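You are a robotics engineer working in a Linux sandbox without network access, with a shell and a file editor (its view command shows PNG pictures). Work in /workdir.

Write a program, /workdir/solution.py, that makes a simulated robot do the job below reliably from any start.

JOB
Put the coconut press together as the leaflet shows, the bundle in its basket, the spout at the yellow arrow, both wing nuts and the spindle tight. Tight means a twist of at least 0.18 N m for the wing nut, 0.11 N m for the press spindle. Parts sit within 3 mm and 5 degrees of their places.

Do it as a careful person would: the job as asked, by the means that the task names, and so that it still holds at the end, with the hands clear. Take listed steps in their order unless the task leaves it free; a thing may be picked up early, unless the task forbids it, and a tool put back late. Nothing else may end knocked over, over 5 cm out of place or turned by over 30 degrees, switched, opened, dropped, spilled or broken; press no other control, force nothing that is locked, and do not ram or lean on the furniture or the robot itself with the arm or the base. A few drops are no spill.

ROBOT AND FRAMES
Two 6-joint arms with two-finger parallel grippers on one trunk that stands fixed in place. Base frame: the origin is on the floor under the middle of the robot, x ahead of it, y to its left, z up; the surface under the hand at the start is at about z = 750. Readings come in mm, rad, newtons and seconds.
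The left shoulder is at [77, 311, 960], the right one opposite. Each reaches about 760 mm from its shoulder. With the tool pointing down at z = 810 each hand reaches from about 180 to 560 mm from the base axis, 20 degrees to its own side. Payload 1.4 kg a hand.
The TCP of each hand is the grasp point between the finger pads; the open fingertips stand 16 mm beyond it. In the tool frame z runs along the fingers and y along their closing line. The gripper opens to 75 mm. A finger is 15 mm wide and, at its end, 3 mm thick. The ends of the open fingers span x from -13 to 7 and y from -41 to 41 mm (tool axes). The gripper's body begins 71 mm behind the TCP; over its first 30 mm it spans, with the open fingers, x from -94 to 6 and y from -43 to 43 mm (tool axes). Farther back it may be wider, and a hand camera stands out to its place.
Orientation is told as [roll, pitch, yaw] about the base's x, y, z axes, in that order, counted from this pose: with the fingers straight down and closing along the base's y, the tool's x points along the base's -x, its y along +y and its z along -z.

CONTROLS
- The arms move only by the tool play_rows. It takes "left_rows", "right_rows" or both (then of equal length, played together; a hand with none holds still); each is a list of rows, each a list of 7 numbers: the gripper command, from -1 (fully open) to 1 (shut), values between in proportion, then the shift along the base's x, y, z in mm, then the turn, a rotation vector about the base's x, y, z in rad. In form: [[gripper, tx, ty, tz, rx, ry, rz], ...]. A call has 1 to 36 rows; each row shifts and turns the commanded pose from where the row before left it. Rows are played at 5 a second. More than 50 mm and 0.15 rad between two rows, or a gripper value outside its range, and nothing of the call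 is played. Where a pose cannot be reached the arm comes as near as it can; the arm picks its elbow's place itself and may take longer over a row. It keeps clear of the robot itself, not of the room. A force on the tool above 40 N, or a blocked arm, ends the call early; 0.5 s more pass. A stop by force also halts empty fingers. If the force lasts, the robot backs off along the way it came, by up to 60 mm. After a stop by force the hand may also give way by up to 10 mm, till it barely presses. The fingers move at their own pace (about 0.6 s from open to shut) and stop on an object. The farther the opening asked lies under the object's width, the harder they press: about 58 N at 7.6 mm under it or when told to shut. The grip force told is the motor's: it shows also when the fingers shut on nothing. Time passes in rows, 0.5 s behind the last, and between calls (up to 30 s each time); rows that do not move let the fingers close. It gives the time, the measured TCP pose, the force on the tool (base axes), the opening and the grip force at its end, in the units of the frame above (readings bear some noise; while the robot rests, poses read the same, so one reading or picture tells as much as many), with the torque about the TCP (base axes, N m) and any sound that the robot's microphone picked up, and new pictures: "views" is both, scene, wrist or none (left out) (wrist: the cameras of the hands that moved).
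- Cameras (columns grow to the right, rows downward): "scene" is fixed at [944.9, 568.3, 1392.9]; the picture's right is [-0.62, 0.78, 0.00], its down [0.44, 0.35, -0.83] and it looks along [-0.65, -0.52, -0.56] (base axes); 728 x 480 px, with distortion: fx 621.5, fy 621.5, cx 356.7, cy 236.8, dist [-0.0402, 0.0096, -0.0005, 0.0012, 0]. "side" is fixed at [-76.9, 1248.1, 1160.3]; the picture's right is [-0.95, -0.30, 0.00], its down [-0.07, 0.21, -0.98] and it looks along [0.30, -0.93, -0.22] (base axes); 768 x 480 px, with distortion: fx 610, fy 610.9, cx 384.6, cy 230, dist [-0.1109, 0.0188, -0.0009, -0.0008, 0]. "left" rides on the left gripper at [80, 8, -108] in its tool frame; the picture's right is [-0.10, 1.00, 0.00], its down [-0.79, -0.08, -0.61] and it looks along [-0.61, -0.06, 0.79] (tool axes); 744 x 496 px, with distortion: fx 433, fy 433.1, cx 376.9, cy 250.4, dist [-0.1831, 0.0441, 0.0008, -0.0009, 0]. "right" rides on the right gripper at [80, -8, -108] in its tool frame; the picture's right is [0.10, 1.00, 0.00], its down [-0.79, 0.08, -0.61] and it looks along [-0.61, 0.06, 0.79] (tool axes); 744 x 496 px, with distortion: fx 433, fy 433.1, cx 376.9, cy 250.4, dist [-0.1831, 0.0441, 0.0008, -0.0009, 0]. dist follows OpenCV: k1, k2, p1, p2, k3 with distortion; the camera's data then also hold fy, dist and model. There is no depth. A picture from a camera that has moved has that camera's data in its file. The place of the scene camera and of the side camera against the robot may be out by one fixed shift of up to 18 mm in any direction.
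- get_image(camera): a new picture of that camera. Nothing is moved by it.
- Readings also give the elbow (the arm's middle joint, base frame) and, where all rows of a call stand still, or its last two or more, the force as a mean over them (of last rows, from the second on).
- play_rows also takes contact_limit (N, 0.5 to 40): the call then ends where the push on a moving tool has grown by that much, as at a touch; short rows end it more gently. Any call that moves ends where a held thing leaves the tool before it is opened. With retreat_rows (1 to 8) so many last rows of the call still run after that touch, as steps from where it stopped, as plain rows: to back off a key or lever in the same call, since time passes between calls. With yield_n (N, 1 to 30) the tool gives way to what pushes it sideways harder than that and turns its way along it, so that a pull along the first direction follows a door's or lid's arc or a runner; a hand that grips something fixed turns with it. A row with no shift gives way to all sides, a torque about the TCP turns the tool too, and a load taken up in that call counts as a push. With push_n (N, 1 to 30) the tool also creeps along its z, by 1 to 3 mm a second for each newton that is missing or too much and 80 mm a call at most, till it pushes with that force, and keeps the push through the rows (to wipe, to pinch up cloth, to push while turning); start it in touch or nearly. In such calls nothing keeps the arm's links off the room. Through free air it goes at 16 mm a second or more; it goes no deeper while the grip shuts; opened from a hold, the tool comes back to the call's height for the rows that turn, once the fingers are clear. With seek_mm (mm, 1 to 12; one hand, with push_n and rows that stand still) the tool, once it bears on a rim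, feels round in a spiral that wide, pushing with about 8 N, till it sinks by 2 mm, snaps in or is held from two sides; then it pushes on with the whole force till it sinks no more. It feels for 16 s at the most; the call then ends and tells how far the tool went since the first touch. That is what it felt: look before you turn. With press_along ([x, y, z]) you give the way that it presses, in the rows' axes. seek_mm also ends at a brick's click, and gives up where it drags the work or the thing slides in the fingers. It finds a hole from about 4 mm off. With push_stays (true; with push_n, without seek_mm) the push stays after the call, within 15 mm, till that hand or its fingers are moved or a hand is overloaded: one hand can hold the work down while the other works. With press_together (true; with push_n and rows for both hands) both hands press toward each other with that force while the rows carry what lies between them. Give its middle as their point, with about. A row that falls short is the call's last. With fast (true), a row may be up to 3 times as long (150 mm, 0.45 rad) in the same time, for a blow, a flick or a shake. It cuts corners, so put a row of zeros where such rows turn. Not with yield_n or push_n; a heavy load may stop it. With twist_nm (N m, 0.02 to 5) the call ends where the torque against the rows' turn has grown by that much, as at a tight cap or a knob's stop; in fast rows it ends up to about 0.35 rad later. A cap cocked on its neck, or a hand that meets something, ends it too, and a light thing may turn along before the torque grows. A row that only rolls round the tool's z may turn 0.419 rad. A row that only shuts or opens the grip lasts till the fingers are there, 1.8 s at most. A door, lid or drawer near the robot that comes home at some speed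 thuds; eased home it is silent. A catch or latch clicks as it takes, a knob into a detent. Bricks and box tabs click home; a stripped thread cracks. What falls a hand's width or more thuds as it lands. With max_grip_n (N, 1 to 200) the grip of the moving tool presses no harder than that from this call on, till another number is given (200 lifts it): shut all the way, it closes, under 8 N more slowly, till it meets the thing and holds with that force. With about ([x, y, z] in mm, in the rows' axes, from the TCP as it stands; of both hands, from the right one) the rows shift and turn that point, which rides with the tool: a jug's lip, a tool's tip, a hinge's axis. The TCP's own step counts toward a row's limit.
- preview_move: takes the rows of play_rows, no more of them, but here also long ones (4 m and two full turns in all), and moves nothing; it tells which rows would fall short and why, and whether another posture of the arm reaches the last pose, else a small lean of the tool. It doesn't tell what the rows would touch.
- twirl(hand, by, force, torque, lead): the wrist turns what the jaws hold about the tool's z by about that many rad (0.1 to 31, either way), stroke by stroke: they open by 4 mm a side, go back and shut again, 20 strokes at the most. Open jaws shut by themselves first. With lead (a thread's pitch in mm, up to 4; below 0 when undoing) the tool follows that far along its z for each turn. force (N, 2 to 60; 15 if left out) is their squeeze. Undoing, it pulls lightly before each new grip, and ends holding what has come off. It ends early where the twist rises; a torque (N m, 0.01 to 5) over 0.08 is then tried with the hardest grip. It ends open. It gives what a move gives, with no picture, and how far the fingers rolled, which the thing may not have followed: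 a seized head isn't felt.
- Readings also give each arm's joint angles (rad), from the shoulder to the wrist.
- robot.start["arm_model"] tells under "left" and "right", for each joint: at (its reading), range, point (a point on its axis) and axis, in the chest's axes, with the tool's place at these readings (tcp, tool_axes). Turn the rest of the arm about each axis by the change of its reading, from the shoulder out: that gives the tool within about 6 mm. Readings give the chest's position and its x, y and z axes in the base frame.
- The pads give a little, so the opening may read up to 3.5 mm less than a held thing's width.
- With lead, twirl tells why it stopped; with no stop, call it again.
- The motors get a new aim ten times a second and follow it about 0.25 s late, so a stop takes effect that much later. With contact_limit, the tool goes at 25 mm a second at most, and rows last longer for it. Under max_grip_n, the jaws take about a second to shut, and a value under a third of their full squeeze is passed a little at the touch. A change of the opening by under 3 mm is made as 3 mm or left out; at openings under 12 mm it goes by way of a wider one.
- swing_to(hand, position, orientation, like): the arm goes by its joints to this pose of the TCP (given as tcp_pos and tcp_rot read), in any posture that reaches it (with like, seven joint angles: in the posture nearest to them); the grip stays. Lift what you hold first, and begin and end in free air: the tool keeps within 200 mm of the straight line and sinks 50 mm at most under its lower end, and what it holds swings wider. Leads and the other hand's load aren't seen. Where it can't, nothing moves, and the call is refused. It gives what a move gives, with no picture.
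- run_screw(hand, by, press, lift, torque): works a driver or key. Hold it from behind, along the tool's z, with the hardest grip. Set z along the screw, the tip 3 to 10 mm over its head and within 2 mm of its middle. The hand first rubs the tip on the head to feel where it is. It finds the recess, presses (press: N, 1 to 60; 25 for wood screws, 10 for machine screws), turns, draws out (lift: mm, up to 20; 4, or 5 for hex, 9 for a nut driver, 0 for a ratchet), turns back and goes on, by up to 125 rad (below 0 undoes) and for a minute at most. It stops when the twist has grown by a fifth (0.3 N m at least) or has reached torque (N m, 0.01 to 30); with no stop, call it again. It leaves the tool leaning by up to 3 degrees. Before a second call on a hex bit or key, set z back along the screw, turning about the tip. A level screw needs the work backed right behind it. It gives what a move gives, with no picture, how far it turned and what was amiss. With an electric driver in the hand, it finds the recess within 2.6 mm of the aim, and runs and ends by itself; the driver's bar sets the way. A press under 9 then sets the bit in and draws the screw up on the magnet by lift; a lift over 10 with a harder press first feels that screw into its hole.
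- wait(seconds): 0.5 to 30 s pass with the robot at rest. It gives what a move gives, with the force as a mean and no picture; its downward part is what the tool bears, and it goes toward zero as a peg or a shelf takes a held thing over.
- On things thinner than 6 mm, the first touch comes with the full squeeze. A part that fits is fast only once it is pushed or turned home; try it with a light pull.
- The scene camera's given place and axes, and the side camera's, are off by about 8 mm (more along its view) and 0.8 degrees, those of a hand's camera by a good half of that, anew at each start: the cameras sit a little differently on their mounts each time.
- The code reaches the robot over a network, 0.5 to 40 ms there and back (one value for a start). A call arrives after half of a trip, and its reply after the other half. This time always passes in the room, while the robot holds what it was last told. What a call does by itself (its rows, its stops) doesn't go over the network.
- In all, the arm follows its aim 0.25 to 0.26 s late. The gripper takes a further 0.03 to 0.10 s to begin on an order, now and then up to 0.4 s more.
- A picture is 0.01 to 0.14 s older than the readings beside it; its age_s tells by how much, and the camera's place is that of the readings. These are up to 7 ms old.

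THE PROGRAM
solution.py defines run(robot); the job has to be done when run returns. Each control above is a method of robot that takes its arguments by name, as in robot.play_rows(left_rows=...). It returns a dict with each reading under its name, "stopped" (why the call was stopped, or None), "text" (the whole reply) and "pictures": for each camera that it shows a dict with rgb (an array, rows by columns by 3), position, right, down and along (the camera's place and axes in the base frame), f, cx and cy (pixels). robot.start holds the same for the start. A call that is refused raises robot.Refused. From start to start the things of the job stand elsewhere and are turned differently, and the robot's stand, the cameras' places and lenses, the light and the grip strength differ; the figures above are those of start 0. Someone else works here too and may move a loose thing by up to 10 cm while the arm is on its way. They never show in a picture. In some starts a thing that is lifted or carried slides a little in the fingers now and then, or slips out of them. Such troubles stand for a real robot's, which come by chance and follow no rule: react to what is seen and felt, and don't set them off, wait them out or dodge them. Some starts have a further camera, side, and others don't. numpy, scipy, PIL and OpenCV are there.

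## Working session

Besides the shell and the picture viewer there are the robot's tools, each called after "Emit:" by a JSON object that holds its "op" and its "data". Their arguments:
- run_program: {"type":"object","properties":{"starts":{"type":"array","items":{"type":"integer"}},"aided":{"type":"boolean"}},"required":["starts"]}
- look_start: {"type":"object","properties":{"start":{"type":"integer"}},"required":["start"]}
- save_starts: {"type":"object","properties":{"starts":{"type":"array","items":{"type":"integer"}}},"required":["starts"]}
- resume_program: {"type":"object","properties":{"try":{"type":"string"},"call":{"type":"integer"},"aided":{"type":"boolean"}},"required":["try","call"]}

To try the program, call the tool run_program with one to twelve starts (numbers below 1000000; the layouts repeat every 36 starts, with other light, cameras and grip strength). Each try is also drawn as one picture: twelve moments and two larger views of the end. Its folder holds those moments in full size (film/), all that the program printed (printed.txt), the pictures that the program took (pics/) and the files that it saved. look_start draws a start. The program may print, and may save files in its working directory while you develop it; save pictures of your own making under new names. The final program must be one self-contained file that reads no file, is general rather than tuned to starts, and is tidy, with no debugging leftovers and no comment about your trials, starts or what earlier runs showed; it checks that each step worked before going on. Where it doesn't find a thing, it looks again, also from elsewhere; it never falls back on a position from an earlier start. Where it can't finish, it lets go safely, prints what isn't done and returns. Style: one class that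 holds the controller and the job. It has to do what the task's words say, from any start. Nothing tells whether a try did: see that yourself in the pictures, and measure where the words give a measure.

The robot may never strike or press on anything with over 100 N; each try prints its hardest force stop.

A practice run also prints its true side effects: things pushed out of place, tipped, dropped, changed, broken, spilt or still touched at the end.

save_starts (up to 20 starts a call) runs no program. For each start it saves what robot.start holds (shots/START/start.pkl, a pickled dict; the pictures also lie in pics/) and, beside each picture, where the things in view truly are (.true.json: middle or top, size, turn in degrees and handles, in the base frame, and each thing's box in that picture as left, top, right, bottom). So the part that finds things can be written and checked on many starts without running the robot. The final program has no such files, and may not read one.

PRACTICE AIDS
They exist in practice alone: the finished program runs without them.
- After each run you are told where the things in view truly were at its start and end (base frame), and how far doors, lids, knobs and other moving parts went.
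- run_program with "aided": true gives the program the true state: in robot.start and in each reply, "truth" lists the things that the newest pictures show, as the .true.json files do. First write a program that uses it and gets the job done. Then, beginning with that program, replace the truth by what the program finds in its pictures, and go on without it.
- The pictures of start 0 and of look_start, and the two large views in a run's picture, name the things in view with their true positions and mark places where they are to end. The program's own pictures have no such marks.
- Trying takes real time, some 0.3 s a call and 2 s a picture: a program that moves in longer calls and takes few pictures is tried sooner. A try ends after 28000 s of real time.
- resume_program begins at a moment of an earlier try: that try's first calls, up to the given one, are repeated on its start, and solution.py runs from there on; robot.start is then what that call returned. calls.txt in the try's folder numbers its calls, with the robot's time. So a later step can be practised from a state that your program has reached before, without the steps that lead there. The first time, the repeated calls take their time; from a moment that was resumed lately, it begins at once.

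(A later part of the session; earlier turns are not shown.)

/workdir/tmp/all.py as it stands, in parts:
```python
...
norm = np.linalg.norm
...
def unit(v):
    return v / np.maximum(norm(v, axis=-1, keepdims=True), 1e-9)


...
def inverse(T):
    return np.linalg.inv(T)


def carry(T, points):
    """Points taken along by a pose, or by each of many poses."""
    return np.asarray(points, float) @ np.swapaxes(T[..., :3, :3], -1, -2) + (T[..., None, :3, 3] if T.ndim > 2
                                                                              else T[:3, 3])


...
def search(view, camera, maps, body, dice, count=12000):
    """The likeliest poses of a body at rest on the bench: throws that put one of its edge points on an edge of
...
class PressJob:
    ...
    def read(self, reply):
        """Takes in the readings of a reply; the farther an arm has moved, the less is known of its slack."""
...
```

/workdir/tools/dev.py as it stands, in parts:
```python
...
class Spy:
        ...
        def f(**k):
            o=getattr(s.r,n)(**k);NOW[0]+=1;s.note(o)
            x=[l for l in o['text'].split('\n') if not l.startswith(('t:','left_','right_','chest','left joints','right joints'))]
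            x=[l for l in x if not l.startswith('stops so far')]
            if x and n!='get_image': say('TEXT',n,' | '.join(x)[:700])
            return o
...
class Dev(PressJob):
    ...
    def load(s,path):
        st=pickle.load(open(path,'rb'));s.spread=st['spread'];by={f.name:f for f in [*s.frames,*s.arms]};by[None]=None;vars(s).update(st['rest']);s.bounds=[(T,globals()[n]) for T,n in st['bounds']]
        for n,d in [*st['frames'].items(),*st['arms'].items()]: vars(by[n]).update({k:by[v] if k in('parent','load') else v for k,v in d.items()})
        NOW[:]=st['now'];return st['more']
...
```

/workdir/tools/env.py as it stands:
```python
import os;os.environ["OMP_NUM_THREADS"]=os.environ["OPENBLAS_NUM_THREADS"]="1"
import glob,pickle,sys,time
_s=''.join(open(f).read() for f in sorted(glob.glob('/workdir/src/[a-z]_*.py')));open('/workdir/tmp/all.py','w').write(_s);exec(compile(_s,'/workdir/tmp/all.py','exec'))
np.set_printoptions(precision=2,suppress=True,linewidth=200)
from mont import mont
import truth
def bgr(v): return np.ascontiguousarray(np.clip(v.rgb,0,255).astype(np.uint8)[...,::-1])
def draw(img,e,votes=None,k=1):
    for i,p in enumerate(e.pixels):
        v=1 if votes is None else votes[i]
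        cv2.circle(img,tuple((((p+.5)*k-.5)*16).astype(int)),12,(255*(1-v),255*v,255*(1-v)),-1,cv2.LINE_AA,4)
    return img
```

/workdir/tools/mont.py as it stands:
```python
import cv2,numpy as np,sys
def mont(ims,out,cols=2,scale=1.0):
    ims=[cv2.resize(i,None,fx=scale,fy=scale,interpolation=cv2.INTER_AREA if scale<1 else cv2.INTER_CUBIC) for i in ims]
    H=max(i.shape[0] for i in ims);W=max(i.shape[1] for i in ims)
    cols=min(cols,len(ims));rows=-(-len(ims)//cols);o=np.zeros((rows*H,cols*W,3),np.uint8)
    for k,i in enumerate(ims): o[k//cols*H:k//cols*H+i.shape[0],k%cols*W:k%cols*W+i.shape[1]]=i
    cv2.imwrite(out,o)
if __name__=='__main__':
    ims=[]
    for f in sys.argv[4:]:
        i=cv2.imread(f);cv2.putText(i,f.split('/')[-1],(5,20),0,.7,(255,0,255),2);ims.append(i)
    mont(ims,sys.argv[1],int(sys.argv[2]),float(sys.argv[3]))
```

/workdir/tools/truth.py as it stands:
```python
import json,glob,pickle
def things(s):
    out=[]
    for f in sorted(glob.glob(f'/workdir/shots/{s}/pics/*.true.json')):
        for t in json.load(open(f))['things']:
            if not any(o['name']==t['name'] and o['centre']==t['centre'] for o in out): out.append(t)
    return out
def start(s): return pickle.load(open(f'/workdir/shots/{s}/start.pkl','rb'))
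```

View /workdir/tmp/a.png

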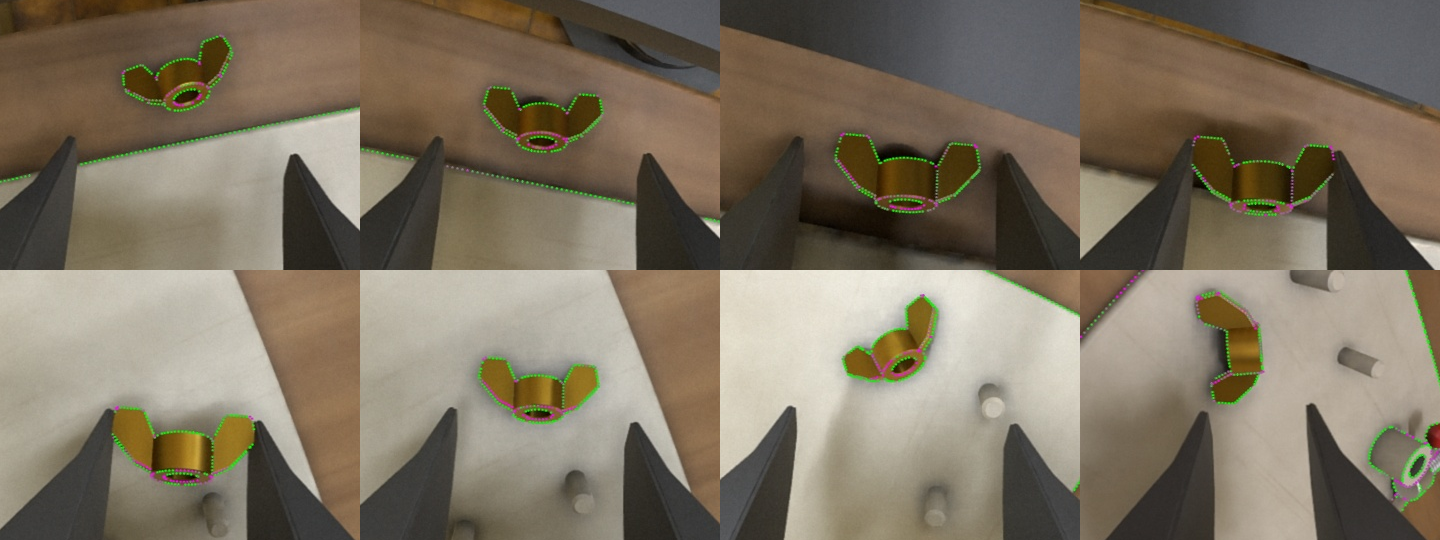

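```bash
cd /workdir; for s in 25 26 28 29 30 31 32 33 34 35 1 10; do echo -n "$s: "; grep "set_in" runs/026_start$s/log.txt | grep HELD | awk '{n=$5; if($6!="=>")n=$5 $6; c[n]++} END{for(k in c) printf "%s:%d ",k,c[k]}'; echo -n " | takes F: "; grep " take " runs/026_start$s/log.txt | grep "(False" | awk '{n=$5; if($6!="=>")n=$5 $6; c[n]++} END{for(k in c) printf "%s:%d ",k,c[k]}';  echo -n " | putdowns: "; grep -c "put_down" runs/026_start$s/log.txt; done; awk '$1>=621 && $1<=645' runs/026_start34/log.txt | grep -v "  miss" | grep -vE "see . (pan|basket|bundle|plate|first tube|first nut)" | cut -c1-170 | head -70
```

```text
25: secondtube:4 firsttube:1  | takes F:  | putdowns: 1
26: beam:3  | takes F:  | putdowns: 10
28:  | takes F:  | putdowns: 0
29:  | takes F:  | putdowns: 1
30: basket:4 beam:1 bundle:1  | takes F:  | putdowns: 6
31: pan:1 basket:1 bundle:4 firsttube:1 firstnut:2  | takes F: base:1 bundle:1  | putdowns: 3
32: basket:1 firsttube:1  | takes F:  | putdowns: 0
33:  | takes F:  | putdowns: 1
34: beam:2 secondnut:9  | takes F:  | putdowns: 4
35:  | takes F:  | putdowns: 0
1: beam:1  | takes F: firstnut:10  | putdowns: 0
10: beam:1  | takes F:  | putdowns: 3
 621 1024.2  see r second nut True m0.72 w100 t0.59 [0.5 2.1 0.1 -0.6 -0.2 0.2] -> [ 406.8 -296.2  793.5] y19.0 l1.8
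 621 1024.2 check_load right => lean 1.8 o19.0 cpu0.1
 622 1027.9 travel r [485. -74. 948.]  err [-0.1 0.7 -0.4 -0.3 0.0 -0.3] cpu0.1
 623 1027.9  see r second nut True m0.76 w103 t0.64 [1.3 0.5 -0.8 -0.2 -0.4 -0.1] -> [490.9 -71.7 928.6] y19.9 l0.7
 623 1027.9 check_load right => lean 0.7 o19.0 cpu0.0
 624 1032.3 travel l [440.  52. 996.]  err [-2.5 0.0 -4.1 -0.0 0.4 0.3] cpu0.1
 625 1032.3  see r base True m0.50 w210 t0.00 [1.6 0.4 -0.5 -0.1 0.1 0.1] -> [504.5  11.1 750. ] y80.3 l0.2
 625 1032.3  see r beam True m0.69 w329 t0.65 [-0.4 -0.1 0.5 -0.1 0.0 -0.1] -> [504.6  11.7 878.7] y-99.7 l0.2
 625 1032.3  see r second nut True m0.75 w97 t0.61 [0.2 0.2 -0.2 0.1 0.3 0.0] -> [490.4 -72.1 928.5] y20.0 l0.4
 626 1032.3  see l base True m0.49 w60 t0.00 [-3.8 -0.4 -0.3 -0.0 0.1 -0.2] -> [503.9  10.9 750. ] y80.2 l0.2
 626 1032.3  see l beam True m0.64 w205 t0.61 [2.2 1.5 0.5 -0.2 0.1 0.3] -> [506.4  13.2 879.3] y-99.6 l0.4
 626 1032.3  see l second nut True m0.81 w58 t0.78 [1.1 -0.5 1.5 -0.0 -0.4 0.7] -> [490.6 -72.  928.6] y20.0 l0.3
 632 1040.6  see r base True m0.47 w219 t0.00 [3.0 2.9 -1.1 -0.5 -0.2 -0.2] -> [506.7  14.6 750. ] y80.0 l0.2
 632 1040.6  see r second tube False m0.27 w31 t0.00 [-1.0 3.7 -0.4 -0.0 -0.0 -0.2] -> [507.6 -53.5 757.7] y108.1 l0.3
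 632 1040.6  see r beam True m0.54 w316 t0.60 [-1.4 -3.2 1.1 0.2 -0.2 -0.0] -> [508.9  14.3 878.1] y-100.0 l0.1
 632 1040.6  see r second nut True m0.76 w97 t0.64 [-0.1 -0.0 -0.2 -0.2 0.3 -0.0] -> [489.7 -72.9 914.2] y20.2 l0.7
 633 1040.6  see l base True m0.47 w52 t0.00 [-1.7 -0.9 1.3 0.0 -0.1 -0.1] -> [505.  12. 750.] y79.4 l0.2
 633 1040.6  see l beam True m0.64 w206 t0.64 [-0.7 -0.5 0.4 -0.1 -0.0 0.5] -> [507.2  12.5 877.9] y-100.0 l0.2
 633 1040.6  see l second nut True m0.72 w62 t0.72 [0.1 1.1 -0.5 0.7 0.2 -0.1] -> [489.7 -73.1 913.1] y20.2 l0.8
 637 1047.3 hover right => [-85.3 0.1 165.4 -0] y-60.1 l0.2 cpu0.9
 638 1049.2 lower right => 13.5 F[2.9 2.3 2.6] M[-0.05  0.03 -0.03] o19.0 rel[-86.1 -0.3 159.2 -0] y-60.0 l0.4 cpu0.0
 639 1050.6 lower right => 7.7 F[1.8 1.1 4.5] M[-0.05  0.02 -0.05] o19.0 rel[-85.9 -0.5 158.9 -0] y-60.1 l0.9 cpu0.0
 640 1051.9 lower right => 7.4 F[0.  0.4 3.4] M[-0.03  0.09  0.  ] o18.8 rel[-85.1 -4.1 153.9 -0] y-60.2 l1.8 cpu0.0
 641 1051.9  see r base True m0.47 w214 t0.00 [-0.2 1.5 -1.8 -0.6 -0.2 0.2] -> [504.  14. 750.] y79.7 l0.2
 641 1051.9  see r second tube False m0.28 w35 t0.00 [-1.1 4.1 -0.5 0.2 0.1 -0.3] -> [504.8 -54.1 757.5] y107.7 l0.3
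 641 1051.9  see r beam True m0.65 w323 t0.64 [-2.0 -2.4 1.4 0.4 0.0 0.2] -> [505.7  12.6 878. ] y-99.7 l0.2
 641 1051.9  see r second nut True m0.72 w94 t0.61 [-0.5 -0.2 0.1 -0.5 2.3 0.1] -> [493.2 -72.8 904.5] y19.2 l0.6
 642 1051.9  see l base True m0.57 w41 t0.00 [0.8 0.4 0.0 0.0 -0.1 0.0] -> [504.   12.6 750. ] y79.4 l0.2
 642 1051.9  see l beam True m0.65 w202 t0.62 [0.2 -0.2 0.4 -0.1 0.0 0.3] -> [506.8  12.2 878. ] y-99.7 l0.2
 642 1051.9  see l second nut True m0.69 w64 t0.70 [-0.1 -1.2 -0.4 0.3 0.3 0.4] -> [493.7 -73.3 904.8] y19.3 l0.8
 643 1054.2 set_in right second nut => ('HELD', '[-84.9 -3.8 171.1 ] y-60.0 l1.0') cpu1.3
 644 1054.2  see r base True m0.43 w225 t0.00 [0.3 2.3 0.4 -0.5 -0.2 0.3] -> [505.   15.5 750. ] y79.9 l0.2
 644 1054.2  see r second tube False m0.33 w31 t0.00 [-1.1 4.1 -0.5 0.3 0.2 -0.4] -> [506.1 -52.2 757.4] y107.8 l0.3
 644 1054.2  see r beam True m0.67 w330 t0.65 [-2.0 -2.0 1.8 0.3 0.0 -0.1] -> [506.5  14.  878.1] y-99.4 l0.3
 644 1054.2  see r second nut True m0.72 w96 t0.58 [0.6 0.4 -0.4 0.1 -0.2 -0.5] -> [493.2 -71.8 920.7] y19.1 l1.0
 645 1054.2  see l base True m0.43 w68 t0.00 [-0.6 -0.3 0.6 0.0 -0.1 -0.0] -> [504.   13.7 750. ] y79.4 l0.2
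 645 1054.2  see l beam True m0.67 w206 t0.62 [0.1 -0.6 0.6 -0.0 0.0 0.2] -> [506.5  12.7 878.1] y-99.6 l0.3
 645 1054.2  see l second nut True m0.75 w66 t0.74 [0.3 -1.0 -0.4 0.8 -0.0 0.8] -> [493.4 -72.7 920.5] y19.2 l1.0
```

```bash
cd /workdir; cat > tools/vw <<'EOF'
#!/usr/bin/env python3
import sys,cv2,numpy as np
d='/workdir/runs/'+sys.argv[1];ims=[cv2.imread(f'{d}/v{int(n):04d}.jpg') for n in sys.argv[2:]]
for im,n in zip(ims,sys.argv[2:]): cv2.putText(im,n,(5,20),0,.7,(0,255,255),2)
if len(ims)%2 and len(ims)>1: ims.append(0*ims[0])
cv2.imwrite('/workdir/tmp/a.png',np.vstack([np.hstack(ims[i:i+2]) for i in range(0,len(ims),2)]))
EOF
chmod +x tools/vw; tools/vw 026_start34 625 626 632 633; grep "see . second tube" runs/026_start34/log.txt | awk '$1>255' | cut -c1-130 | head -24
```

```text
 259  427.7  see l second tube True m0.84 w67 t0.00 [0.1 -0.6 -1.5 0.6 0.7 -0.0] -> [493.3 -71.8 764.6] y109.5 l0.2
 260  427.7  see r second tube True m0.73 w156 t0.00 [0.2 0.6 0.9 0.2 -0.6 -1.2] -> [494.1 -73.5 765.2] y107.8 l0.1
 265  443.6  see r second tube True m0.85 w69 t0.00 [-0.3 1.5 -0.5 -0.1 0.5 0.3] -> [493.1 -73.7 765. ] y108.4 l0.2
 275  458.5  see l second tube True m0.69 w90 t0.00 [0.8 -0.4 -0.9 -0.0 -0.0 0.0] -> [493.  -72.4 764.9] y109.2 l0.2
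 284  469.9  see l second tube True m0.75 w88 t0.00 [0.5 -0.4 -0.5 0.1 0.0 -0.2] -> [493.2 -72.4 764.9] y109.3 l0.2
 297  487.8  see l second tube True m0.72 w86 t0.00 [0.5 -0.2 -0.7 -0.1 0.0 0.0] -> [492.8 -71.9 764.9] y110.0 l0.2
 300  491.1  see l second tube True m0.69 w89 t0.00 [0.5 -0.4 -0.8 0.1 -0.0 -0.1] -> [492.6 -71.7 764.8] y110.3 l0.1
 309  502.4  see l second tube True m0.73 w88 t0.00 [0.5 -0.5 -0.8 0.0 0.0 -0.1] -> [493.1 -72.1 764.8] y110.1 l0.1
 314  507.5  see l second tube True m0.73 w88 t0.00 [0.5 -0.6 -0.7 -0.0 -0.0 0.0] -> [493.2 -72.4 764.8] y110.2 l0.1
 323  519.2  see l second tube True m0.73 w88 t0.00 [0.7 -0.6 -0.8 -0.0 -0.1 0.0] -> [493.3 -72.3 764.8] y110.3 l0.1
 326  521.2  see l second tube True m0.74 w88 t0.00 [0.4 -0.6 -0.7 -0.0 0.0 -0.0] -> [493.  -72.5 764.7] y110.2 l0.2
 332  527.9  see l second tube True m0.74 w88 t0.00 [0.4 -0.5 -0.6 -0.0 0.0 -0.0] -> [493.  -72.6 764.7] y110.2 l0.2
 342  541.2  see l second tube True m0.73 w64 t0.00 [0.3 -0.3 -0.7 -0.0 -0.1 0.0] -> [493.5 -72.3 764.8] y109.7 l0.2
 346  545.7  see l second tube True m0.73 w65 t0.00 [0.6 -0.3 -0.6 0.0 -0.1 0.0] -> [493.6 -72.6 764.8] y109.4 l0.2
 352  558.1  see r second tube True m0.70 w35 t0.00 [-1.0 4.8 1.5 0.0 0.1 0.0] -> [497.1 -65.1 764.1] y109.4 l0.2
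 367  576.3  see r second tube True m0.74 w36 t0.00 [6.1 3.4 -2.7 0.5 0.4 -0.4] -> [503.6 -61.3 760.7] y109.6 l0.3
 616 1018.4  see r second tube True m0.88 w41 t0.00 [4.0 0.4 -1.1 0.1 0.1 -0.1] -> [508.5 -54.4 756.3] y108.1 l0.4
 632 1040.6  see r second tube False m0.27 w31 t0.00 [-1.0 3.7 -0.4 -0.0 -0.0 -0.2] -> [507.6 -53.5 757.7] y108.1 l0.3
 641 1051.9  see r second tube False m0.28 w35 t0.00 [-1.1 4.1 -0.5 0.2 0.1 -0.3] -> [504.8 -54.1 757.5] y107.7 l0.3
 644 1054.2  see r second tube False m0.33 w31 t0.00 [-1.1 4.1 -0.5 0.3 0.2 -0.4] -> [506.1 -52.2 757.4] y107.8 l0.3
 653 1065.5  see r second tube False m0.26 w32 t0.00 [-0.9 4.2 -0.5 0.1 0.0 -0.2] -> [505.5 -53.4 757.4] y107.6 l0.3
 666 1082.5  see r second tube False m0.23 w36 t0.00 [-0.9 4.5 -0.6 0.4 0.2 -0.5] -> [506.  -54.2 757.3] y107.4 l0.4
 669 1084.9  see r second tube False m0.27 w34 t0.00 [-0.8 4.0 -0.5 0.1 0.0 -0.2] -> [506.5 -51.4 757.3] y107.6 l0.4
 678 1096.2  see r second tube False m0.25 w36 t0.00 [-0.7 4.4 -0.6 0.2 0.1 -0.3] -> [505.2 -50.7 757.3] y107.6 l0.4
```

View /workdir/tmp/a.png

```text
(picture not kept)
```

```bash
cd /workdir; f(){ grep -E "hover|lower|set_in|TRUTH|plan_grip|check_load" runs/026_start$1/log.txt | awk -v a=$2 -v b=$3 '$1>=a && $1<=b' | sed 's/cpu.*//; s/ M\[[^]]*\]//' | cut -c1-135 | head -$4; echo; }; f 25 184 363 44; f 26 280 385 22
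```

```text
 186  339.5 plan_grip first tube => right m0.78 tcp[  2.   2. 104.] z[ 0.35  0.46 -0.81] x[-0.49 -0.65 -0.58] stopNone 
 193  350.4 check_load right => lean 0.7 o18.2 
 195  354.5 check_load right => lean 0.2 o18.2 
 211  375.1 hover right => [84.5 0.1 165.1 ] y150.0 l0.3 
 212  377.2 lower right => 16.0 F[4.4 2.9 1.8] o18.2 rel[83.7 0.9 148.3] y149.9 l0.4 
 213  380.5 lower right => 137.8 F[1.2 0.8 1.6] o18.2 rel[85.2 0.5 22.1 -] y149.9 l0.5 
 214  381.8 lower right => 11.6 F[-0.8 -0.5  7.6] o18.2 rel[86.6 1.1 21.0 -] y149.8 l1.1 
 215  383.1 lower right => 10.5 F[-3.  -3.3 10. ] o18.2 rel[87.2 1.3 20.3 -] y149.9 l1.4 
 216  384.4 lower right => 9.8 F[-5.1 -3.4 12.7] o18.2 rel[88.4 1.5 19.5 -] y149.9 l2.1 
 219  388.7 set_in right first tube => ('HELD', '[83.6 -2.6 172.8] y154.6 l0.5') 
 241  413.5 hover right => [84.9 -0.3 165.1 ] y150.1 l0.3 
 242  415.6 lower right => 16.0 F[2.6 2.5 1.6] o18.2 rel[84.5 -0.3 149.7 ] y150.0 l0.5 
 243  418.9 lower right => 139.2 F[-1.3  0.1  0.5] o18.2 rel[86.4 0.4 22.9 -] y150.0 l0.9 
 244  420.2 lower right => 12.4 F[ 0.5 -0.8  2.8] o18.2 rel[86.3 0.9 13.5 -] y150.0 l0.9 
 251  424.2 set_in right first tube => ('released', '[85.7 1.0 15.5 -] y150.7 l0.2') 
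 251  424.2 TRUTH [400.0, 4.0, 830.0] 21.0 pan[ 1 -13 27] y1 t0 tube[86 1 72] y-133 t0 basket[ 1 -1 56] y-95 t0 bundle[ 2 0 50] y-25 t0
 254  431.0 plan_grip second tube => right m0.90 tcp[ -1.   2. 104.] z[ 0.4   0.04 -0.92] x[-0.91 -0.09 -0.4 ] stopNone 
 261  443.8 check_load right => lean 0.7 o18.9 
 263  447.2 check_load right => lean 0.9 o18.9 
 277  464.7 hover right => [-85.5 -0.4 164.2 ] y89.9 l0.3 
 278  466.6 lower right => 16.0 F[2.2 2.2 1.8] o18.9 rel[-85.6 -0.9 149.5 ] y89.7 l0.3 
 279  469.9 lower right => 139.0 F[ 0.6 -0.4  1.4] o18.9 rel[-82.7 0.7 17.1 -] y89.7 l1.0 
 280  471.2 lower right => 6.6 F[0.  0.7 4.4] o18.9 rel[-82.6 0.9 14.9 -] y89.8 l1.0 
 283  475.1 set_in right second tube => ('HELD', '[-88.1 -3.8 174.5 ] y89.4 l0.5') 
 297  491.1 hover right => [-85.6 0.1 164.1 ] y90.0 l0.2 
 298  493.1 lower right => 16.0 F[2.5 1.4 0.5] o18.9 rel[-86.4 0.3 149.8 ] y90.0 l0.1 
 299  496.4 lower right => 139.3 F[0.1 0.5 0.7] o18.9 rel[-83.4 0.7 17.2 -] y89.8 l0.9 
 300  497.7 lower right => 6.7 F[0.2 0.2 6.1] o18.9 rel[-83.2 1.1 14.8 -] y89.9 l1.0 
 303  501.6 set_in right second tube => ('HELD', '[-85.5 -2.7 174.0] y89.9 l0.5') 
 317  517.2 hover right => [-85.8 0.9 165.9] y90.1 l0.4 
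 318  519.1 lower right => 16.0 F[2.  0.  0.3] o18.9 rel[-85.0 -1.0 149.5 ] y89.7 l0.2 
 319  522.5 lower right => 139.0 F[0.5 0.3 0.7] o18.9 rel[-84.0 0.6 15.7 -] y89.5 l0.8 
 320  523.8 lower right => 5.2 F[-1.1 -0.5  4. ] o18.9 rel[-84.0 0.3 14.5 -] y89.4 l0.8 
 323  527.7 set_in right second tube => ('HELD', '[-87.6 -2.3 175.0] y89.6 l0.4') 
 332  536.0 hover right => [-86.1 -0.1 165.7 ] y89.7 l0.2 
 333  537.9 lower right => 16.0 F[1.8 1.6 0.8] o18.9 rel[-86.1 -0.7 150.5 ] y89.7 l0.2 
 334  541.2 lower right => 140.0 F[-0.3  0.1 -0.3] o18.9 rel[-84.4 0.6 16.9 -] y89.5 l0.7 
 335  542.5 lower right => 6.4 F[-1.1 -0.2  6.1] o18.9 rel[-84.2 0.6 14.8 -] y89.4 l0.7 
 338  546.4 set_in right second tube => ('HELD', '[-88.3 -1.7 174.9] y89.2 l0.5') 
 340  547.8 check_load right => lean 0.3 o18.9 
 353  562.7 hover right => [-85.6 -0.2 165.4 -] y89.9 l0.3 
 354  564.6 lower right => 16.0 F[2.5 1.4 0.5] o18.9 rel[-85.5 -0.4 150.1 -] y89.9 l0.3 
 355  567.9 lower right => 139.6 F[0.  0.9 0.8] o18.9 rel[-84.0 -0.7 16.5 -] y89.5 l0.9 
 356  569.2 lower right => 6.0 F[0.9 0.  5.8] o18.9 rel[-84.1 -0.9 14.6 -] y89.5 l1.0 

 282  446.6 plan_grip beam => right m0.72 tcp[ 3. -0. 20.] z[ 0.13  0.38 -0.92] x[-0.29 -0.87 -0.4 ] stopNone 
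 290  456.8 check_load right => lean 0.6 o31.9 
 292  461.1 check_load right => lean 1.3 o31.9 
 308  482.1 hover right => [-0.1 -0.2 165.4 -] y-0.0 l0.2 
 309  484.1 lower right => 16.0 F[ 0.6  1.8 -2.1] o31.9 rel[-0.3 -0.1 152.7 -] y-0.0 l0.1 
 310  485.8 lower right => 28.2 F[1.5 2.1 7.3] o31.9 rel[-0.8 -0.5 146.6 ] y0.0 l1.2 
 311  487.3 lower right => 22.1 F[-1.5 -0.9 13.4] o31.9 rel[-1.2 -1.1 145.9 ] y0.1 l3.0 
 312  488.8 lower right => 21.4 F[-5.7 -4.1 20.4] o31.9 rel[-1.7 -0.8 145.2 ] y0.0 l4.7 
 313  490.3 lower right => 20.7 F[-8.8 -5.9 26. ] o31.9 rel[-2.0 -0.7 142.7 -] y-0.2 l6.1 
 316  493.5 set_in right beam => ('HELD', '[2.9 1.4 172.1 -0] y-0.9 l2.9') 
 328  506.6 hover right => [0.2 -0.1 164.0 ] y0.0 l0.2 
 329  508.6 lower right => 16.0 F[ 0.1  0.  -1.2] o31.9 rel[1.5 -0.2 148.4 ] y0.3 l0.3 
 330  510.1 lower right => 23.9 F[-2.   0.4  6.8] o31.9 rel[-0.9 0.4 142.7 ] y-0.1 l1.7 
 331  511.6 lower right => 18.2 F[-2.8  1.2 13.1] o31.9 rel[-0.1 0.5 138.3] y0.0 l2.3 
 332  513.1 lower right => 13.8 F[-5.  -2.  17.9] o31.9 rel[-0.2 0.1 137.6 ] y0.1 l3.0 
 333  514.4 lower right => 13.1 F[-6.5 -4.1 20.9] o31.9 rel[-0.3 -0.1 136.9 ] y0.0 l3.7 
 336  517.4 set_in right beam => ('HELD', '[1.4 0.1 168.6 ] y0.3 l4.1') 
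 346  526.9 hover right => [-0.1 -0.0 164.7 -] y-0.2 l0.4 
 347  529.1 lower right => 16.0 F[ 1.5  2.7 -1.8] o31.9 rel[-0.0 0.1 153.0 -] y-0.2 l0.7 
 348  530.9 lower right => 28.5 F[1.3 1.  6.8] o31.9 rel[-0.9 -1.0 146.5 -] y-0.2 l2.0 
 349  532.4 lower right => 22.0 F[-1.  -1.7 14.3] o31.9 rel[-1.4 -0.8 145.4 -] y-0.2 l3.3 
 350  533.9 lower right => 20.9 F[-6.2 -5.6 20.5] o31.9 rel[-2.4 -0.0 144.3 -] y-0.4 l5.1 
```

```bash
cd /workdir; cat > tools/si <<'EOF'
#!/usr/bin/env python3
# compact list of set_in attempts: si RUNPREFIX part
import sys,re,glob
for d in sorted(glob.glob('/workdir/runs/'+sys.argv[1]+'*')):
    cur=''
    for l in open(d+'/log.txt'):
        m=re.search(r'\[(\S+) (\S+) (\S+?)[ \]].*y(\S+) l([\d.]+)',l.split('rel')[-1] if ' lower ' in l else l)
        if ' hover ' in l: cur+=' H(%s %s)'%m.groups()[:2]
        elif ' lower ' in l or ' jiggle ' in l: cur+=' %s%s,%s,%s/%.0fN'%('J'*('jiggle' in l),*m.groups()[:3],float(re.search(r'F\[(.*?)\]',l)[1].split()[2]))
        elif ' set_in ' in l:
            if re.search(sys.argv[2],l): print(d.split('start')[1],'HELD' if 'HELD' in l else 'ok  ',cur,'' if 'HELD' in l else '=> %s %s %s l%s'%(*m.groups()[:3],m[5]))
            cur=''
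EOF
chmod +x tools/si; tools/si 026 beam; echo; tools/si 026 basket
```

```text
1 HELD  H(-0.1 -0.5) -0.7,-0.5,151.7/-2N -1.1,-0.1,145.9/11N -1.3,0.1,144.6/18N -1.7,0.7,143.4/26N -0.4,-1.0,137.4/33N 
1 ok    H(-0.0 -0.5) -0.2,-0.1,152.2/-3N -0.8,0.0,130.9/-2N -0.4,0.4,128.9/1N => -0.1 0.5 129.0 l0.2
10 HELD  H(-0.6 -0.5) 0.6,-0.3,151.1/-3N 0.8,0.3,146.5/4N 1.1,0.4,145.0/11N 1.0,0.8,144.0/15N 1.1,1.0,142.6/22N 
10 ok    H(-0.4 -0.0) -0.6,0.2,147.9/-3N -0.4,0.1,130.0/-1N -0.9,0.8,129.5/1N => -0.8 -0.1 129.2 l0.1
25 ok    H(-0.6 -0.1) -0.3,-0.2,148.5/-3N 0.2,-0.4,129.3/-1N => -1.0 -0.3 128.9 l0.2
26 HELD  H(-0.1 -0.2) -0.3,-0.1,152.7/-2N -0.8,-0.5,146.6/7N -1.2,-1.1,145.9/13N -1.7,-0.8,145.2/20N -2.0,-0.7,142.7/26N 
26 HELD  H(0.2 -0.1) 1.5,-0.2,148.4/-1N -0.9,0.4,142.7/7N -0.1,0.5,138.3/13N -0.2,0.1,137.6/18N -0.3,-0.1,136.9/21N 
26 HELD  H(-0.1 -0.0) -0.0,0.1,153.0/-2N -0.9,-1.0,146.5/7N -1.4,-0.8,145.4/14N -2.4,-0.0,144.3/20N -2.7,-0.3,141.4/26N 
26 ok    H(0.3 -0.1) 1.1,0.5,150.4/-1N -0.1,-0.8,128.4/2N => -0.6 -0.4 128.6 l0.3
28 ok    H(-0.5 -0.1) -0.2,1.0,148.7/-3N 1.4,0.7,143.1/9N 1.2,0.6,140.2/16N 1.4,0.4,137.0/22N 0.7,0.2,131.3/27N => -0.2 -0.2 139.1 l4.9
28 ok    H(-0.2 -0.5) -1.1,-0.1,149.4/-2N -0.1,0.3,129.0/2N => -0.5 0.3 129.0 l0.2
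29 ok    H(0.0 0.2) 0.9,-0.9,152.2/-4N 0.5,-1.2,132.6/-2N -0.1,-1.5,130.1/2N -0.6,-1.8,128.8/6N => -0.8 -0.6 129.0 l0.2
30 HELD  H(1.1 -0.6) -0.1,-0.6,150.0/-4N 0.7,-0.3,146.1/5N 1.1,-0.4,145.3/8N 1.4,-0.8,144.1/15N 1.7,-1.2,143.3/19N 
30 ok    H(-0.4 -0.2) -0.2,-1.7,151.5/-3N -0.3,-1.8,137.1/-2N 0.2,-1.2,128.0/2N => -0.9 0.0 128.9 l0.0
31 ok    H(-0.1 0.1) -0.8,0.1,149.7/-2N 0.1,-0.2,130.0/-0N 0.1,-0.2,128.6/1N => -0.5 0.4 128.9 l0.1
33 ok    H(0.1 0.3) 1.1,-0.7,149.5/-2N 0.4,-0.7,128.4/2N => 0.3 -0.4 128.7 l0.1
34 HELD  H(-1.0 1.0) 0.4,-0.1,154.6/-2N 0.6,-0.3,146.4/5N 1.3,0.1,145.7/9N 1.9,0.5,144.8/14N 2.6,0.2,143.9/19N 
34 HELD  H(0.7 0.7) 0.9,0.1,160.9/1N 
34 ok    H(-0.7 0.2) 0.0,-0.4,151.0/-2N -0.3,-0.6,128.4/2N => -0.3 -0.1 129.2 l0.4
35 ok    H(-1.2 0.7) -0.9,1.1,151.1/-3N -1.0,0.3,132.8/-2N -1.4,0.1,130.4/2N -1.4,-0.0,128.2/4N => -0.7 -0.0 129.2 l0.2

1 ok    H(-0.3 -0.1) 0.5,0.2,29.3/-1N 0.6,0.1,18.9/3N => 1.0 -0.8 19.6 l0.2
10 ok    H(0.5 -0.1) 0.1,1.5,28.3/-1N 0.4,-0.0,18.4/3N => -0.1 0.2 19.0 l0.2
25 ok    H(0.2 -0.1) -0.2,-0.5,28.5/-0N 0.1,-1.5,18.9/2N => 0.5 -1.4 19.0 l0.4
26 ok    H(-0.0 0.1) -0.5,-0.1,28.6/-0N -0.7,0.3,18.9/4N => -0.6 0.1 19.4 l0.5
28 ok    H(0.4 0.3) -0.5,-0.2,28.9/-1N 0.4,-0.8,18.3/2N => -0.5 -0.9 19.0 l0.3
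29 ok    H(-0.2 0.0) -0.3,-0.6,27.9/-0N -1.1,0.5,19.2/3N -0.8,0.7,19.0/5N 0.0,1.2,18.4/9N => -0.1 0.4 19.8 l0.4
30 HELD  H(-0.1 0.7) 0.9,0.2,31.4/-1N 1.3,0.6,19.7/-2N 1.3,0.2,18.8/3N 
30 HELD  H(0.1 0.2) 1.4,0.2,31.8/-3N 2.2,0.2,21.3/-0N 1.8,0.4,18.7/3N 
30 HELD  H(-0.7 -0.3) 0.7,-0.5,32.4/-1N 1.8,-0.4,21.6/1N 1.7,-0.2,21.1/3N 1.7,-0.9,21.0/4N 1.6,-0.6,20.8/8N 
30 HELD  H(0.1 -0.6) 0.6,-0.2,26.9/-1N 0.3,-0.7,18.1/2N 
30 ok    H(-0.2 -0.2) 0.5,0.3,29.9/-1N 0.5,-0.6,18.8/0N => -0.8 0.7 19.5 l0.2
31 HELD  H(1.0 -2.7) -0.1,-2.8,25.1/-1N 1.0,-0.3,19.6/2N 1.0,-0.3,19.3/4N 0.8,-0.2,19.1/6N 0.9,-0.5,18.9/7N 
31 ok    H(-0.0 0.6) 2.1,-0.3,31.5/-1N 1.0,-0.5,18.9/4N => 1.3 -1.1 20.3 l0.1
32 HELD  H(-0.7 0.1) 0.8,0.3,29.0/-0N 0.8,0.6,18.1/4N 
32 ok    H(-0.4 -0.5) -0.7,1.4,29.1/-2N 1.6,0.5,19.3/-1N 1.6,0.3,18.9/1N => 0.4 0.9 19.9 l0.1
33 ok    H(0.3 0.5) 0.9,1.0,26.5/-1N 0.5,0.1,18.6/4N => 1.2 0.7 19.0 l0.4
34 ok    H(-0.4 0.2) -1.3,-0.2,31.6/-1N -1.7,-0.2,18.3/2N => -1.8 -0.8 18.5 l0.4
35 ok    H(0.3 -0.4) -1.4,1.4,30.8/-1N -0.6,1.2,20.5/4N -1.2,1.4,18.3/5N => 0.1 1.0 19.7 l0.4
```

```bash
cd /workdir; f(){ grep -E "take|put_down|lose|set_in|plan_grip|check_load|TEXT" runs/026_start$1/log.txt | awk -v a=$2 -v b=$3 '$1>=a && $1<=b' | sed 's/cpu.*//; s/F\[[^]]*\] M\[[^]]*\]//' | cut -c1-150 | head -$4; echo; }; f 30 28 194 48; grep -h -A3 "take . *.* pan" runs/026_*/log.txt | grep -E "take|check_load" | sed 's/cpu.*//; s/F\[[^]]*\] M\[[^]]*\]//' | awk '/take/{printf "%s ", $0} /check/{print $7,$8}' | cut -c13-120 | head -24
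```

```text
  30   85.9 plan_grip pan => right m0.35 tcp[34. 54. 25.] z[ 0.46  0.04 -0.89] x[-0.86  0.26 -0.44] stopNone 
  37   98.8 take right pan => (True, ' o2.7', '[-0.6 -4.3 3.5 0.7 -0.4 0.1]') 
  39  100.8 check_load right => lean 5.8 o2.3 
  41  102.7 check_load right => lean 2.2 o2.3 
  46  108.7 put_down right => None 
  49  116.5 plan_grip pan => right m0.34 tcp[34. 54. 25.] z[ 0.43  0.05 -0.9 ] x[-0.87  0.3  -0.4 ] stopNone 
  55  128.2 take right pan => (True, ' o2.5', '[1.8 -5.8 4.0 1.0 -0.2 0.2]') 
  56  130.1 TEXT play_rows stopped in row 7 (right hand): the held thing left the tool; the commanded pose is now the measured one
  56  130.1 lose pan => [([443.0, 178.0, 770.0], 0)] 
  61  140.8 plan_grip pan => right m0.34 tcp[34. 54. 25.] z[ 0.44  0.02 -0.9 ] x[-0.84  0.38 -0.4 ] stopNone 
  67  152.7 take right pan => (True, ' o2.9', '[-1.1 -3.4 2.9 0.4 -0.5 0.4]') 
  69  154.6 check_load right => lean 5.5 o2.5 
  71  156.8 check_load right => lean 2.0 o2.5 
  76  162.8 put_down right => None 
  79  170.0 plan_grip pan => right m0.34 tcp[34. 54. 25.] z[ 0.45  0.06 -0.89] x[-0.88  0.22 -0.43] stopNone 
  85  181.3 take right pan => (True, ' o2.7', '[-0.5 -5.1 3.8 0.8 -0.6 0.3]') 
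  87  183.2 check_load right => lean 6.4 o2.1 
  89  186.2 check_load right => lean 1.7 o2.1 
  94  192.1 put_down right => None 
  97  199.5 plan_grip pan => right m0.34 tcp[34. 54. 25.] z[ 0.43 -0.09 -0.9 ] x[-0.72  0.57 -0.4 ] stopNone 
 103  212.2 take right pan => (True, ' o3.1', '[3.3 -3.6 2.1 0.5 -0.2 -0.4]') 
 105  214.1 check_load right => lean 7.2 o2.7 
 107  217.1 check_load right => lean 1.7 o2.7 
 112  223.1 put_down right => None 
 115  231.7 plan_grip pan => left m0.39 tcp[ 31. -56.  25.] z[ 0.07 -0.16 -0.98] x[-0.89 -0.46  0.01] stop[378. 226. 758.] 
 121  242.8 take left pan => (True, ' o3.6', '[0.7 4.3 1.1 -1.3 -0.5 -0.3]') 
 123  244.7 check_load left => lean 4.6 o3.4 
 125  248.3 check_load left => lean 1.4 o3.4 
 130  254.3 put_down left => None 
 132  256.6 plan_grip pan => left m0.77 tcp[-31. -56.  25.] z[-0.17 -0.09 -0.98] x[ 0.25 -0.97  0.04] stopNone 
 138  268.8 take left pan => (True, ' o4.0', '[1.0 -6.4 1.8 1.9 -0.1 0.1]') 
 140  270.7 check_load left => lean 3.7 o3.8 
 143  281.2 check_load left => lean 0.7 o3.8 
 161  303.5 set_in left pan => ('released', '[0.7 0.1 14.7 0] y-10.8 l0.1') 
 166  316.2 plan_grip pan => right m0.78 tcp[ 15. -62.  25.] z[ 0.14  0.1  -0.98] x[ 0.61 -0.79  0.  ] stopNone 
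 172  324.8 take right pan => (True, ' o2.7', '[-3.7 5.7 4.4 -1.2 -1.0 -0.3]') 
 174  326.5 check_load right => lean 5.6 o2.5 
 176  328.5 check_load right => lean 1.6 o2.5 
 194  346.4 set_in right pan => ('released', '[0.9 0.7 14.9 ] y-0.1 l0.1') 

take right pan => (True, ' o3.8', '[-3.6 -2.2 0.3 0.4 -0.2 -0.4]')  1.0 o3.8
take left pan => (True, ' o2.5', '[-1.9 8.4 4.0 -1.6 -0.6 -0.5]')  5.2 o2.5
take left pan => (True, ' o2.9', '[2.7 -4.1 2.4 0.7 0.7 -1.2]')  4.3 o2.6
take left pan => (True, ' o3.6', '[-0.7 2.8 4.0 -0.7 -0.1 -0.2]')  4.4 o3.4
take right pan => (True, ' o4.6', '[-1.5 -2.1 0.9 0.6 -0.2 0.2]')  1.3 o4.6
take left pan => (True, ' o3.5', '[-2.9 4.1 2.1 -0.6 -0.3 -0.2]')  5.4 o3.3
take left pan => (True, ' o3.7', '[0.8 -3.5 2.1 0.6 0.1 -0.6]')  3.4 o3.4
take right pan => (True, ' o2.7', '[-0.6 -4.3 3.5 0.7 -0.4 0.1]')  5.8 o2.3
take right pan => (True, ' o2.5', '[1.8 -5.8 4.0 1.0 -0.2 0.2]')    67  152.7 take right pan => (True, ' o2.
take right pan => (True, ' o2.7', '[-0.5 -5.1 3.8 0.8 -0.6 0.3]')  6.4 o2.1
take right pan => (True, ' o3.1', '[3.3 -3.6 2.1 0.5 -0.2 -0.4]')  7.2 o2.7
take left pan => (True, ' o3.6', '[0.7 4.3 1.1 -1.3 -0.5 -0.3]')  4.6 o3.4
take left pan => (True, ' o4.0', '[1.0 -6.4 1.8 1.9 -0.1 0.1]')  3.7 o3.8
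take right pan => (True, ' o2.7', '[-3.7 5.7 4.4 -1.2 -1.0 -0.3]')  5.6 o2.5
take left pan => (True, ' o3.8', '[1.2 -2.2 1.9 0.6 -0.2 -0.1]')  5.7 o3.1
take left pan => (True, ' o3.3', '[-0.6 -4.0 1.5 1.0 -0.4 0.1]')  5.1 o3.1
take left pan => (True, ' o3.6', '[0.1 -3.1 3.2 0.6 -0.2 0.0]')  4.6 o3.3
take left pan => (True, ' o3.4', '[-3.2 -6.9 4.8 1.0 -0.5 0.3]')  6.5 o3.0
take left pan => (True, ' o3.4', '[-0.3 -2.9 3.1 0.8 -0.1 -0.5]')  4.0 o3.1
```

```bash
cd /workdir/tools; cat > t3.py <<'EOF'
from env import *
import re
for name in sys.argv[1:]:
  for d in sorted(glob.glob('/workdir/runs/026_*')):
    L=open(d+'/log.txt').read().split('\n');on=0
    for l in L:
        if re.search(r'take \w+ %s => \(True'%name,l): on=2;out=''
        elif on and 'check_load' in l:
            on-=1
            if on: continue
            n=int(l.split()[0]);st=pickle.load(open(d+'/s%04d.pkl'%n,'rb'));f=st['frames'][name];T=inverse(f['T']);p=carry(T,[1.5,0,10.5]);r=unit(p*[1,1,0]);t=np.cross(Z,r);y=T[:3,1]*np.sign(T[:3,1]@r)
            print(d[-2:],name,'pad r%.1f z%.1f'%(norm(p[:2]),p[2]),'closing t%.2f z%.2f'%(y@t,y[2]),'toolz t%.2f'%(T[:3,2]@t),'o',st['arms'][f['parent']]['opening'])
EOF
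python3 t3.py pan | head -24; python3 t3.py basket | head -6; cd ..; tools/vw 026_start30 36 39 143 160
```

```text
t1 pan pad r59.1 z11.1 closing t-0.07 z-0.20 toolz t0.73 o 3.8
10 pan pad r59.9 z15.9 closing t-0.07 z-0.26 toolz t-0.19 o 2.5
25 pan pad r59.4 z13.9 closing t0.01 z-0.27 toolz t0.41 o 2.6
26 pan pad r60.8 z18.3 closing t-0.11 z-0.27 toolz t0.24 o 3.4
26 pan pad r58.6 z8.2 closing t0.08 z-0.17 toolz t-0.02 o 4.6
28 pan pad r60.6 z17.7 closing t-0.12 z-0.29 toolz t0.26 o 3.3
29 pan pad r59.4 z14.3 closing t0.02 z-0.25 toolz t0.40 o 3.4
30 pan pad r60.0 z16.8 closing t0.03 z-0.27 toolz t0.39 o 2.3
30 pan pad r60.0 z16.3 closing t0.03 z-0.25 toolz t0.39 o 2.5
30 pan pad r60.4 z18.6 closing t0.02 z-0.27 toolz t0.38 o 2.1
30 pan pad r60.1 z17.0 closing t-0.00 z-0.28 toolz t0.40 o 2.7
30 pan pad r59.3 z13.8 closing t-0.11 z-0.27 toolz t0.04 o 3.4
30 pan pad r59.3 z13.1 closing t0.09 z-0.27 toolz t-0.02 o 3.8
30 pan pad r59.3 z14.1 closing t-0.10 z-0.27 toolz t0.02 o 2.5
31 pan pad r60.1 z16.9 closing t0.01 z-0.27 toolz t0.40 o 3.1
32 pan pad r59.6 z15.1 closing t0.03 z-0.25 toolz t0.39 o 3.1
33 pan pad r60.2 z17.6 closing t0.03 z-0.26 toolz t0.40 o 3.3
34 pan pad r59.7 z15.6 closing t0.09 z-0.28 toolz t-0.01 o 3.0
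35 pan pad r60.2 z16.6 closing t0.02 z-0.26 toolz t0.39 o 3.1
t1 basket pad r47.9 z59.2 closing t-0.09 z0.02 toolz t-0.21 o 4.2
10 basket pad r48.0 z57.2 closing t-0.02 z0.03 toolz t-0.40 o 4.3
25 basket pad r47.8 z56.9 closing t-0.09 z0.03 toolz t-0.20 o 4.2
26 basket pad r48.0 z57.2 closing t-0.09 z0.03 toolz t-0.21 o 4.2
28 basket pad r47.9 z57.9 closing t-0.10 z0.03 toolz t-0.21 o 4.2
29 basket pad r48.4 z58.0 closing t-0.09 z0.03 toolz t-0.23 o 4.4[ WARN:0@0.008] global loadsave.cpp:275 findDecoder imread_('/workdir/runs/026_start30/v0036.jpg'): can't open/read file: check file path/integrity
Traceback (most recent call last):
  File "/workdir/tools/vw", line 6, in <module>
    cv2.imwrite('/workdir/tmp/a.png',np.vstack([np.hstack(ims[i:i+2]) for i in range(0,len(ims),2)]))
                                                ~~~~~~~~~^^^^^^^^^^^^
ValueError: all the input arrays must have same number of dimensions, but the array at index 0 has 1 dimension(s) and the array at index 1 has 3 dimension(s)
```

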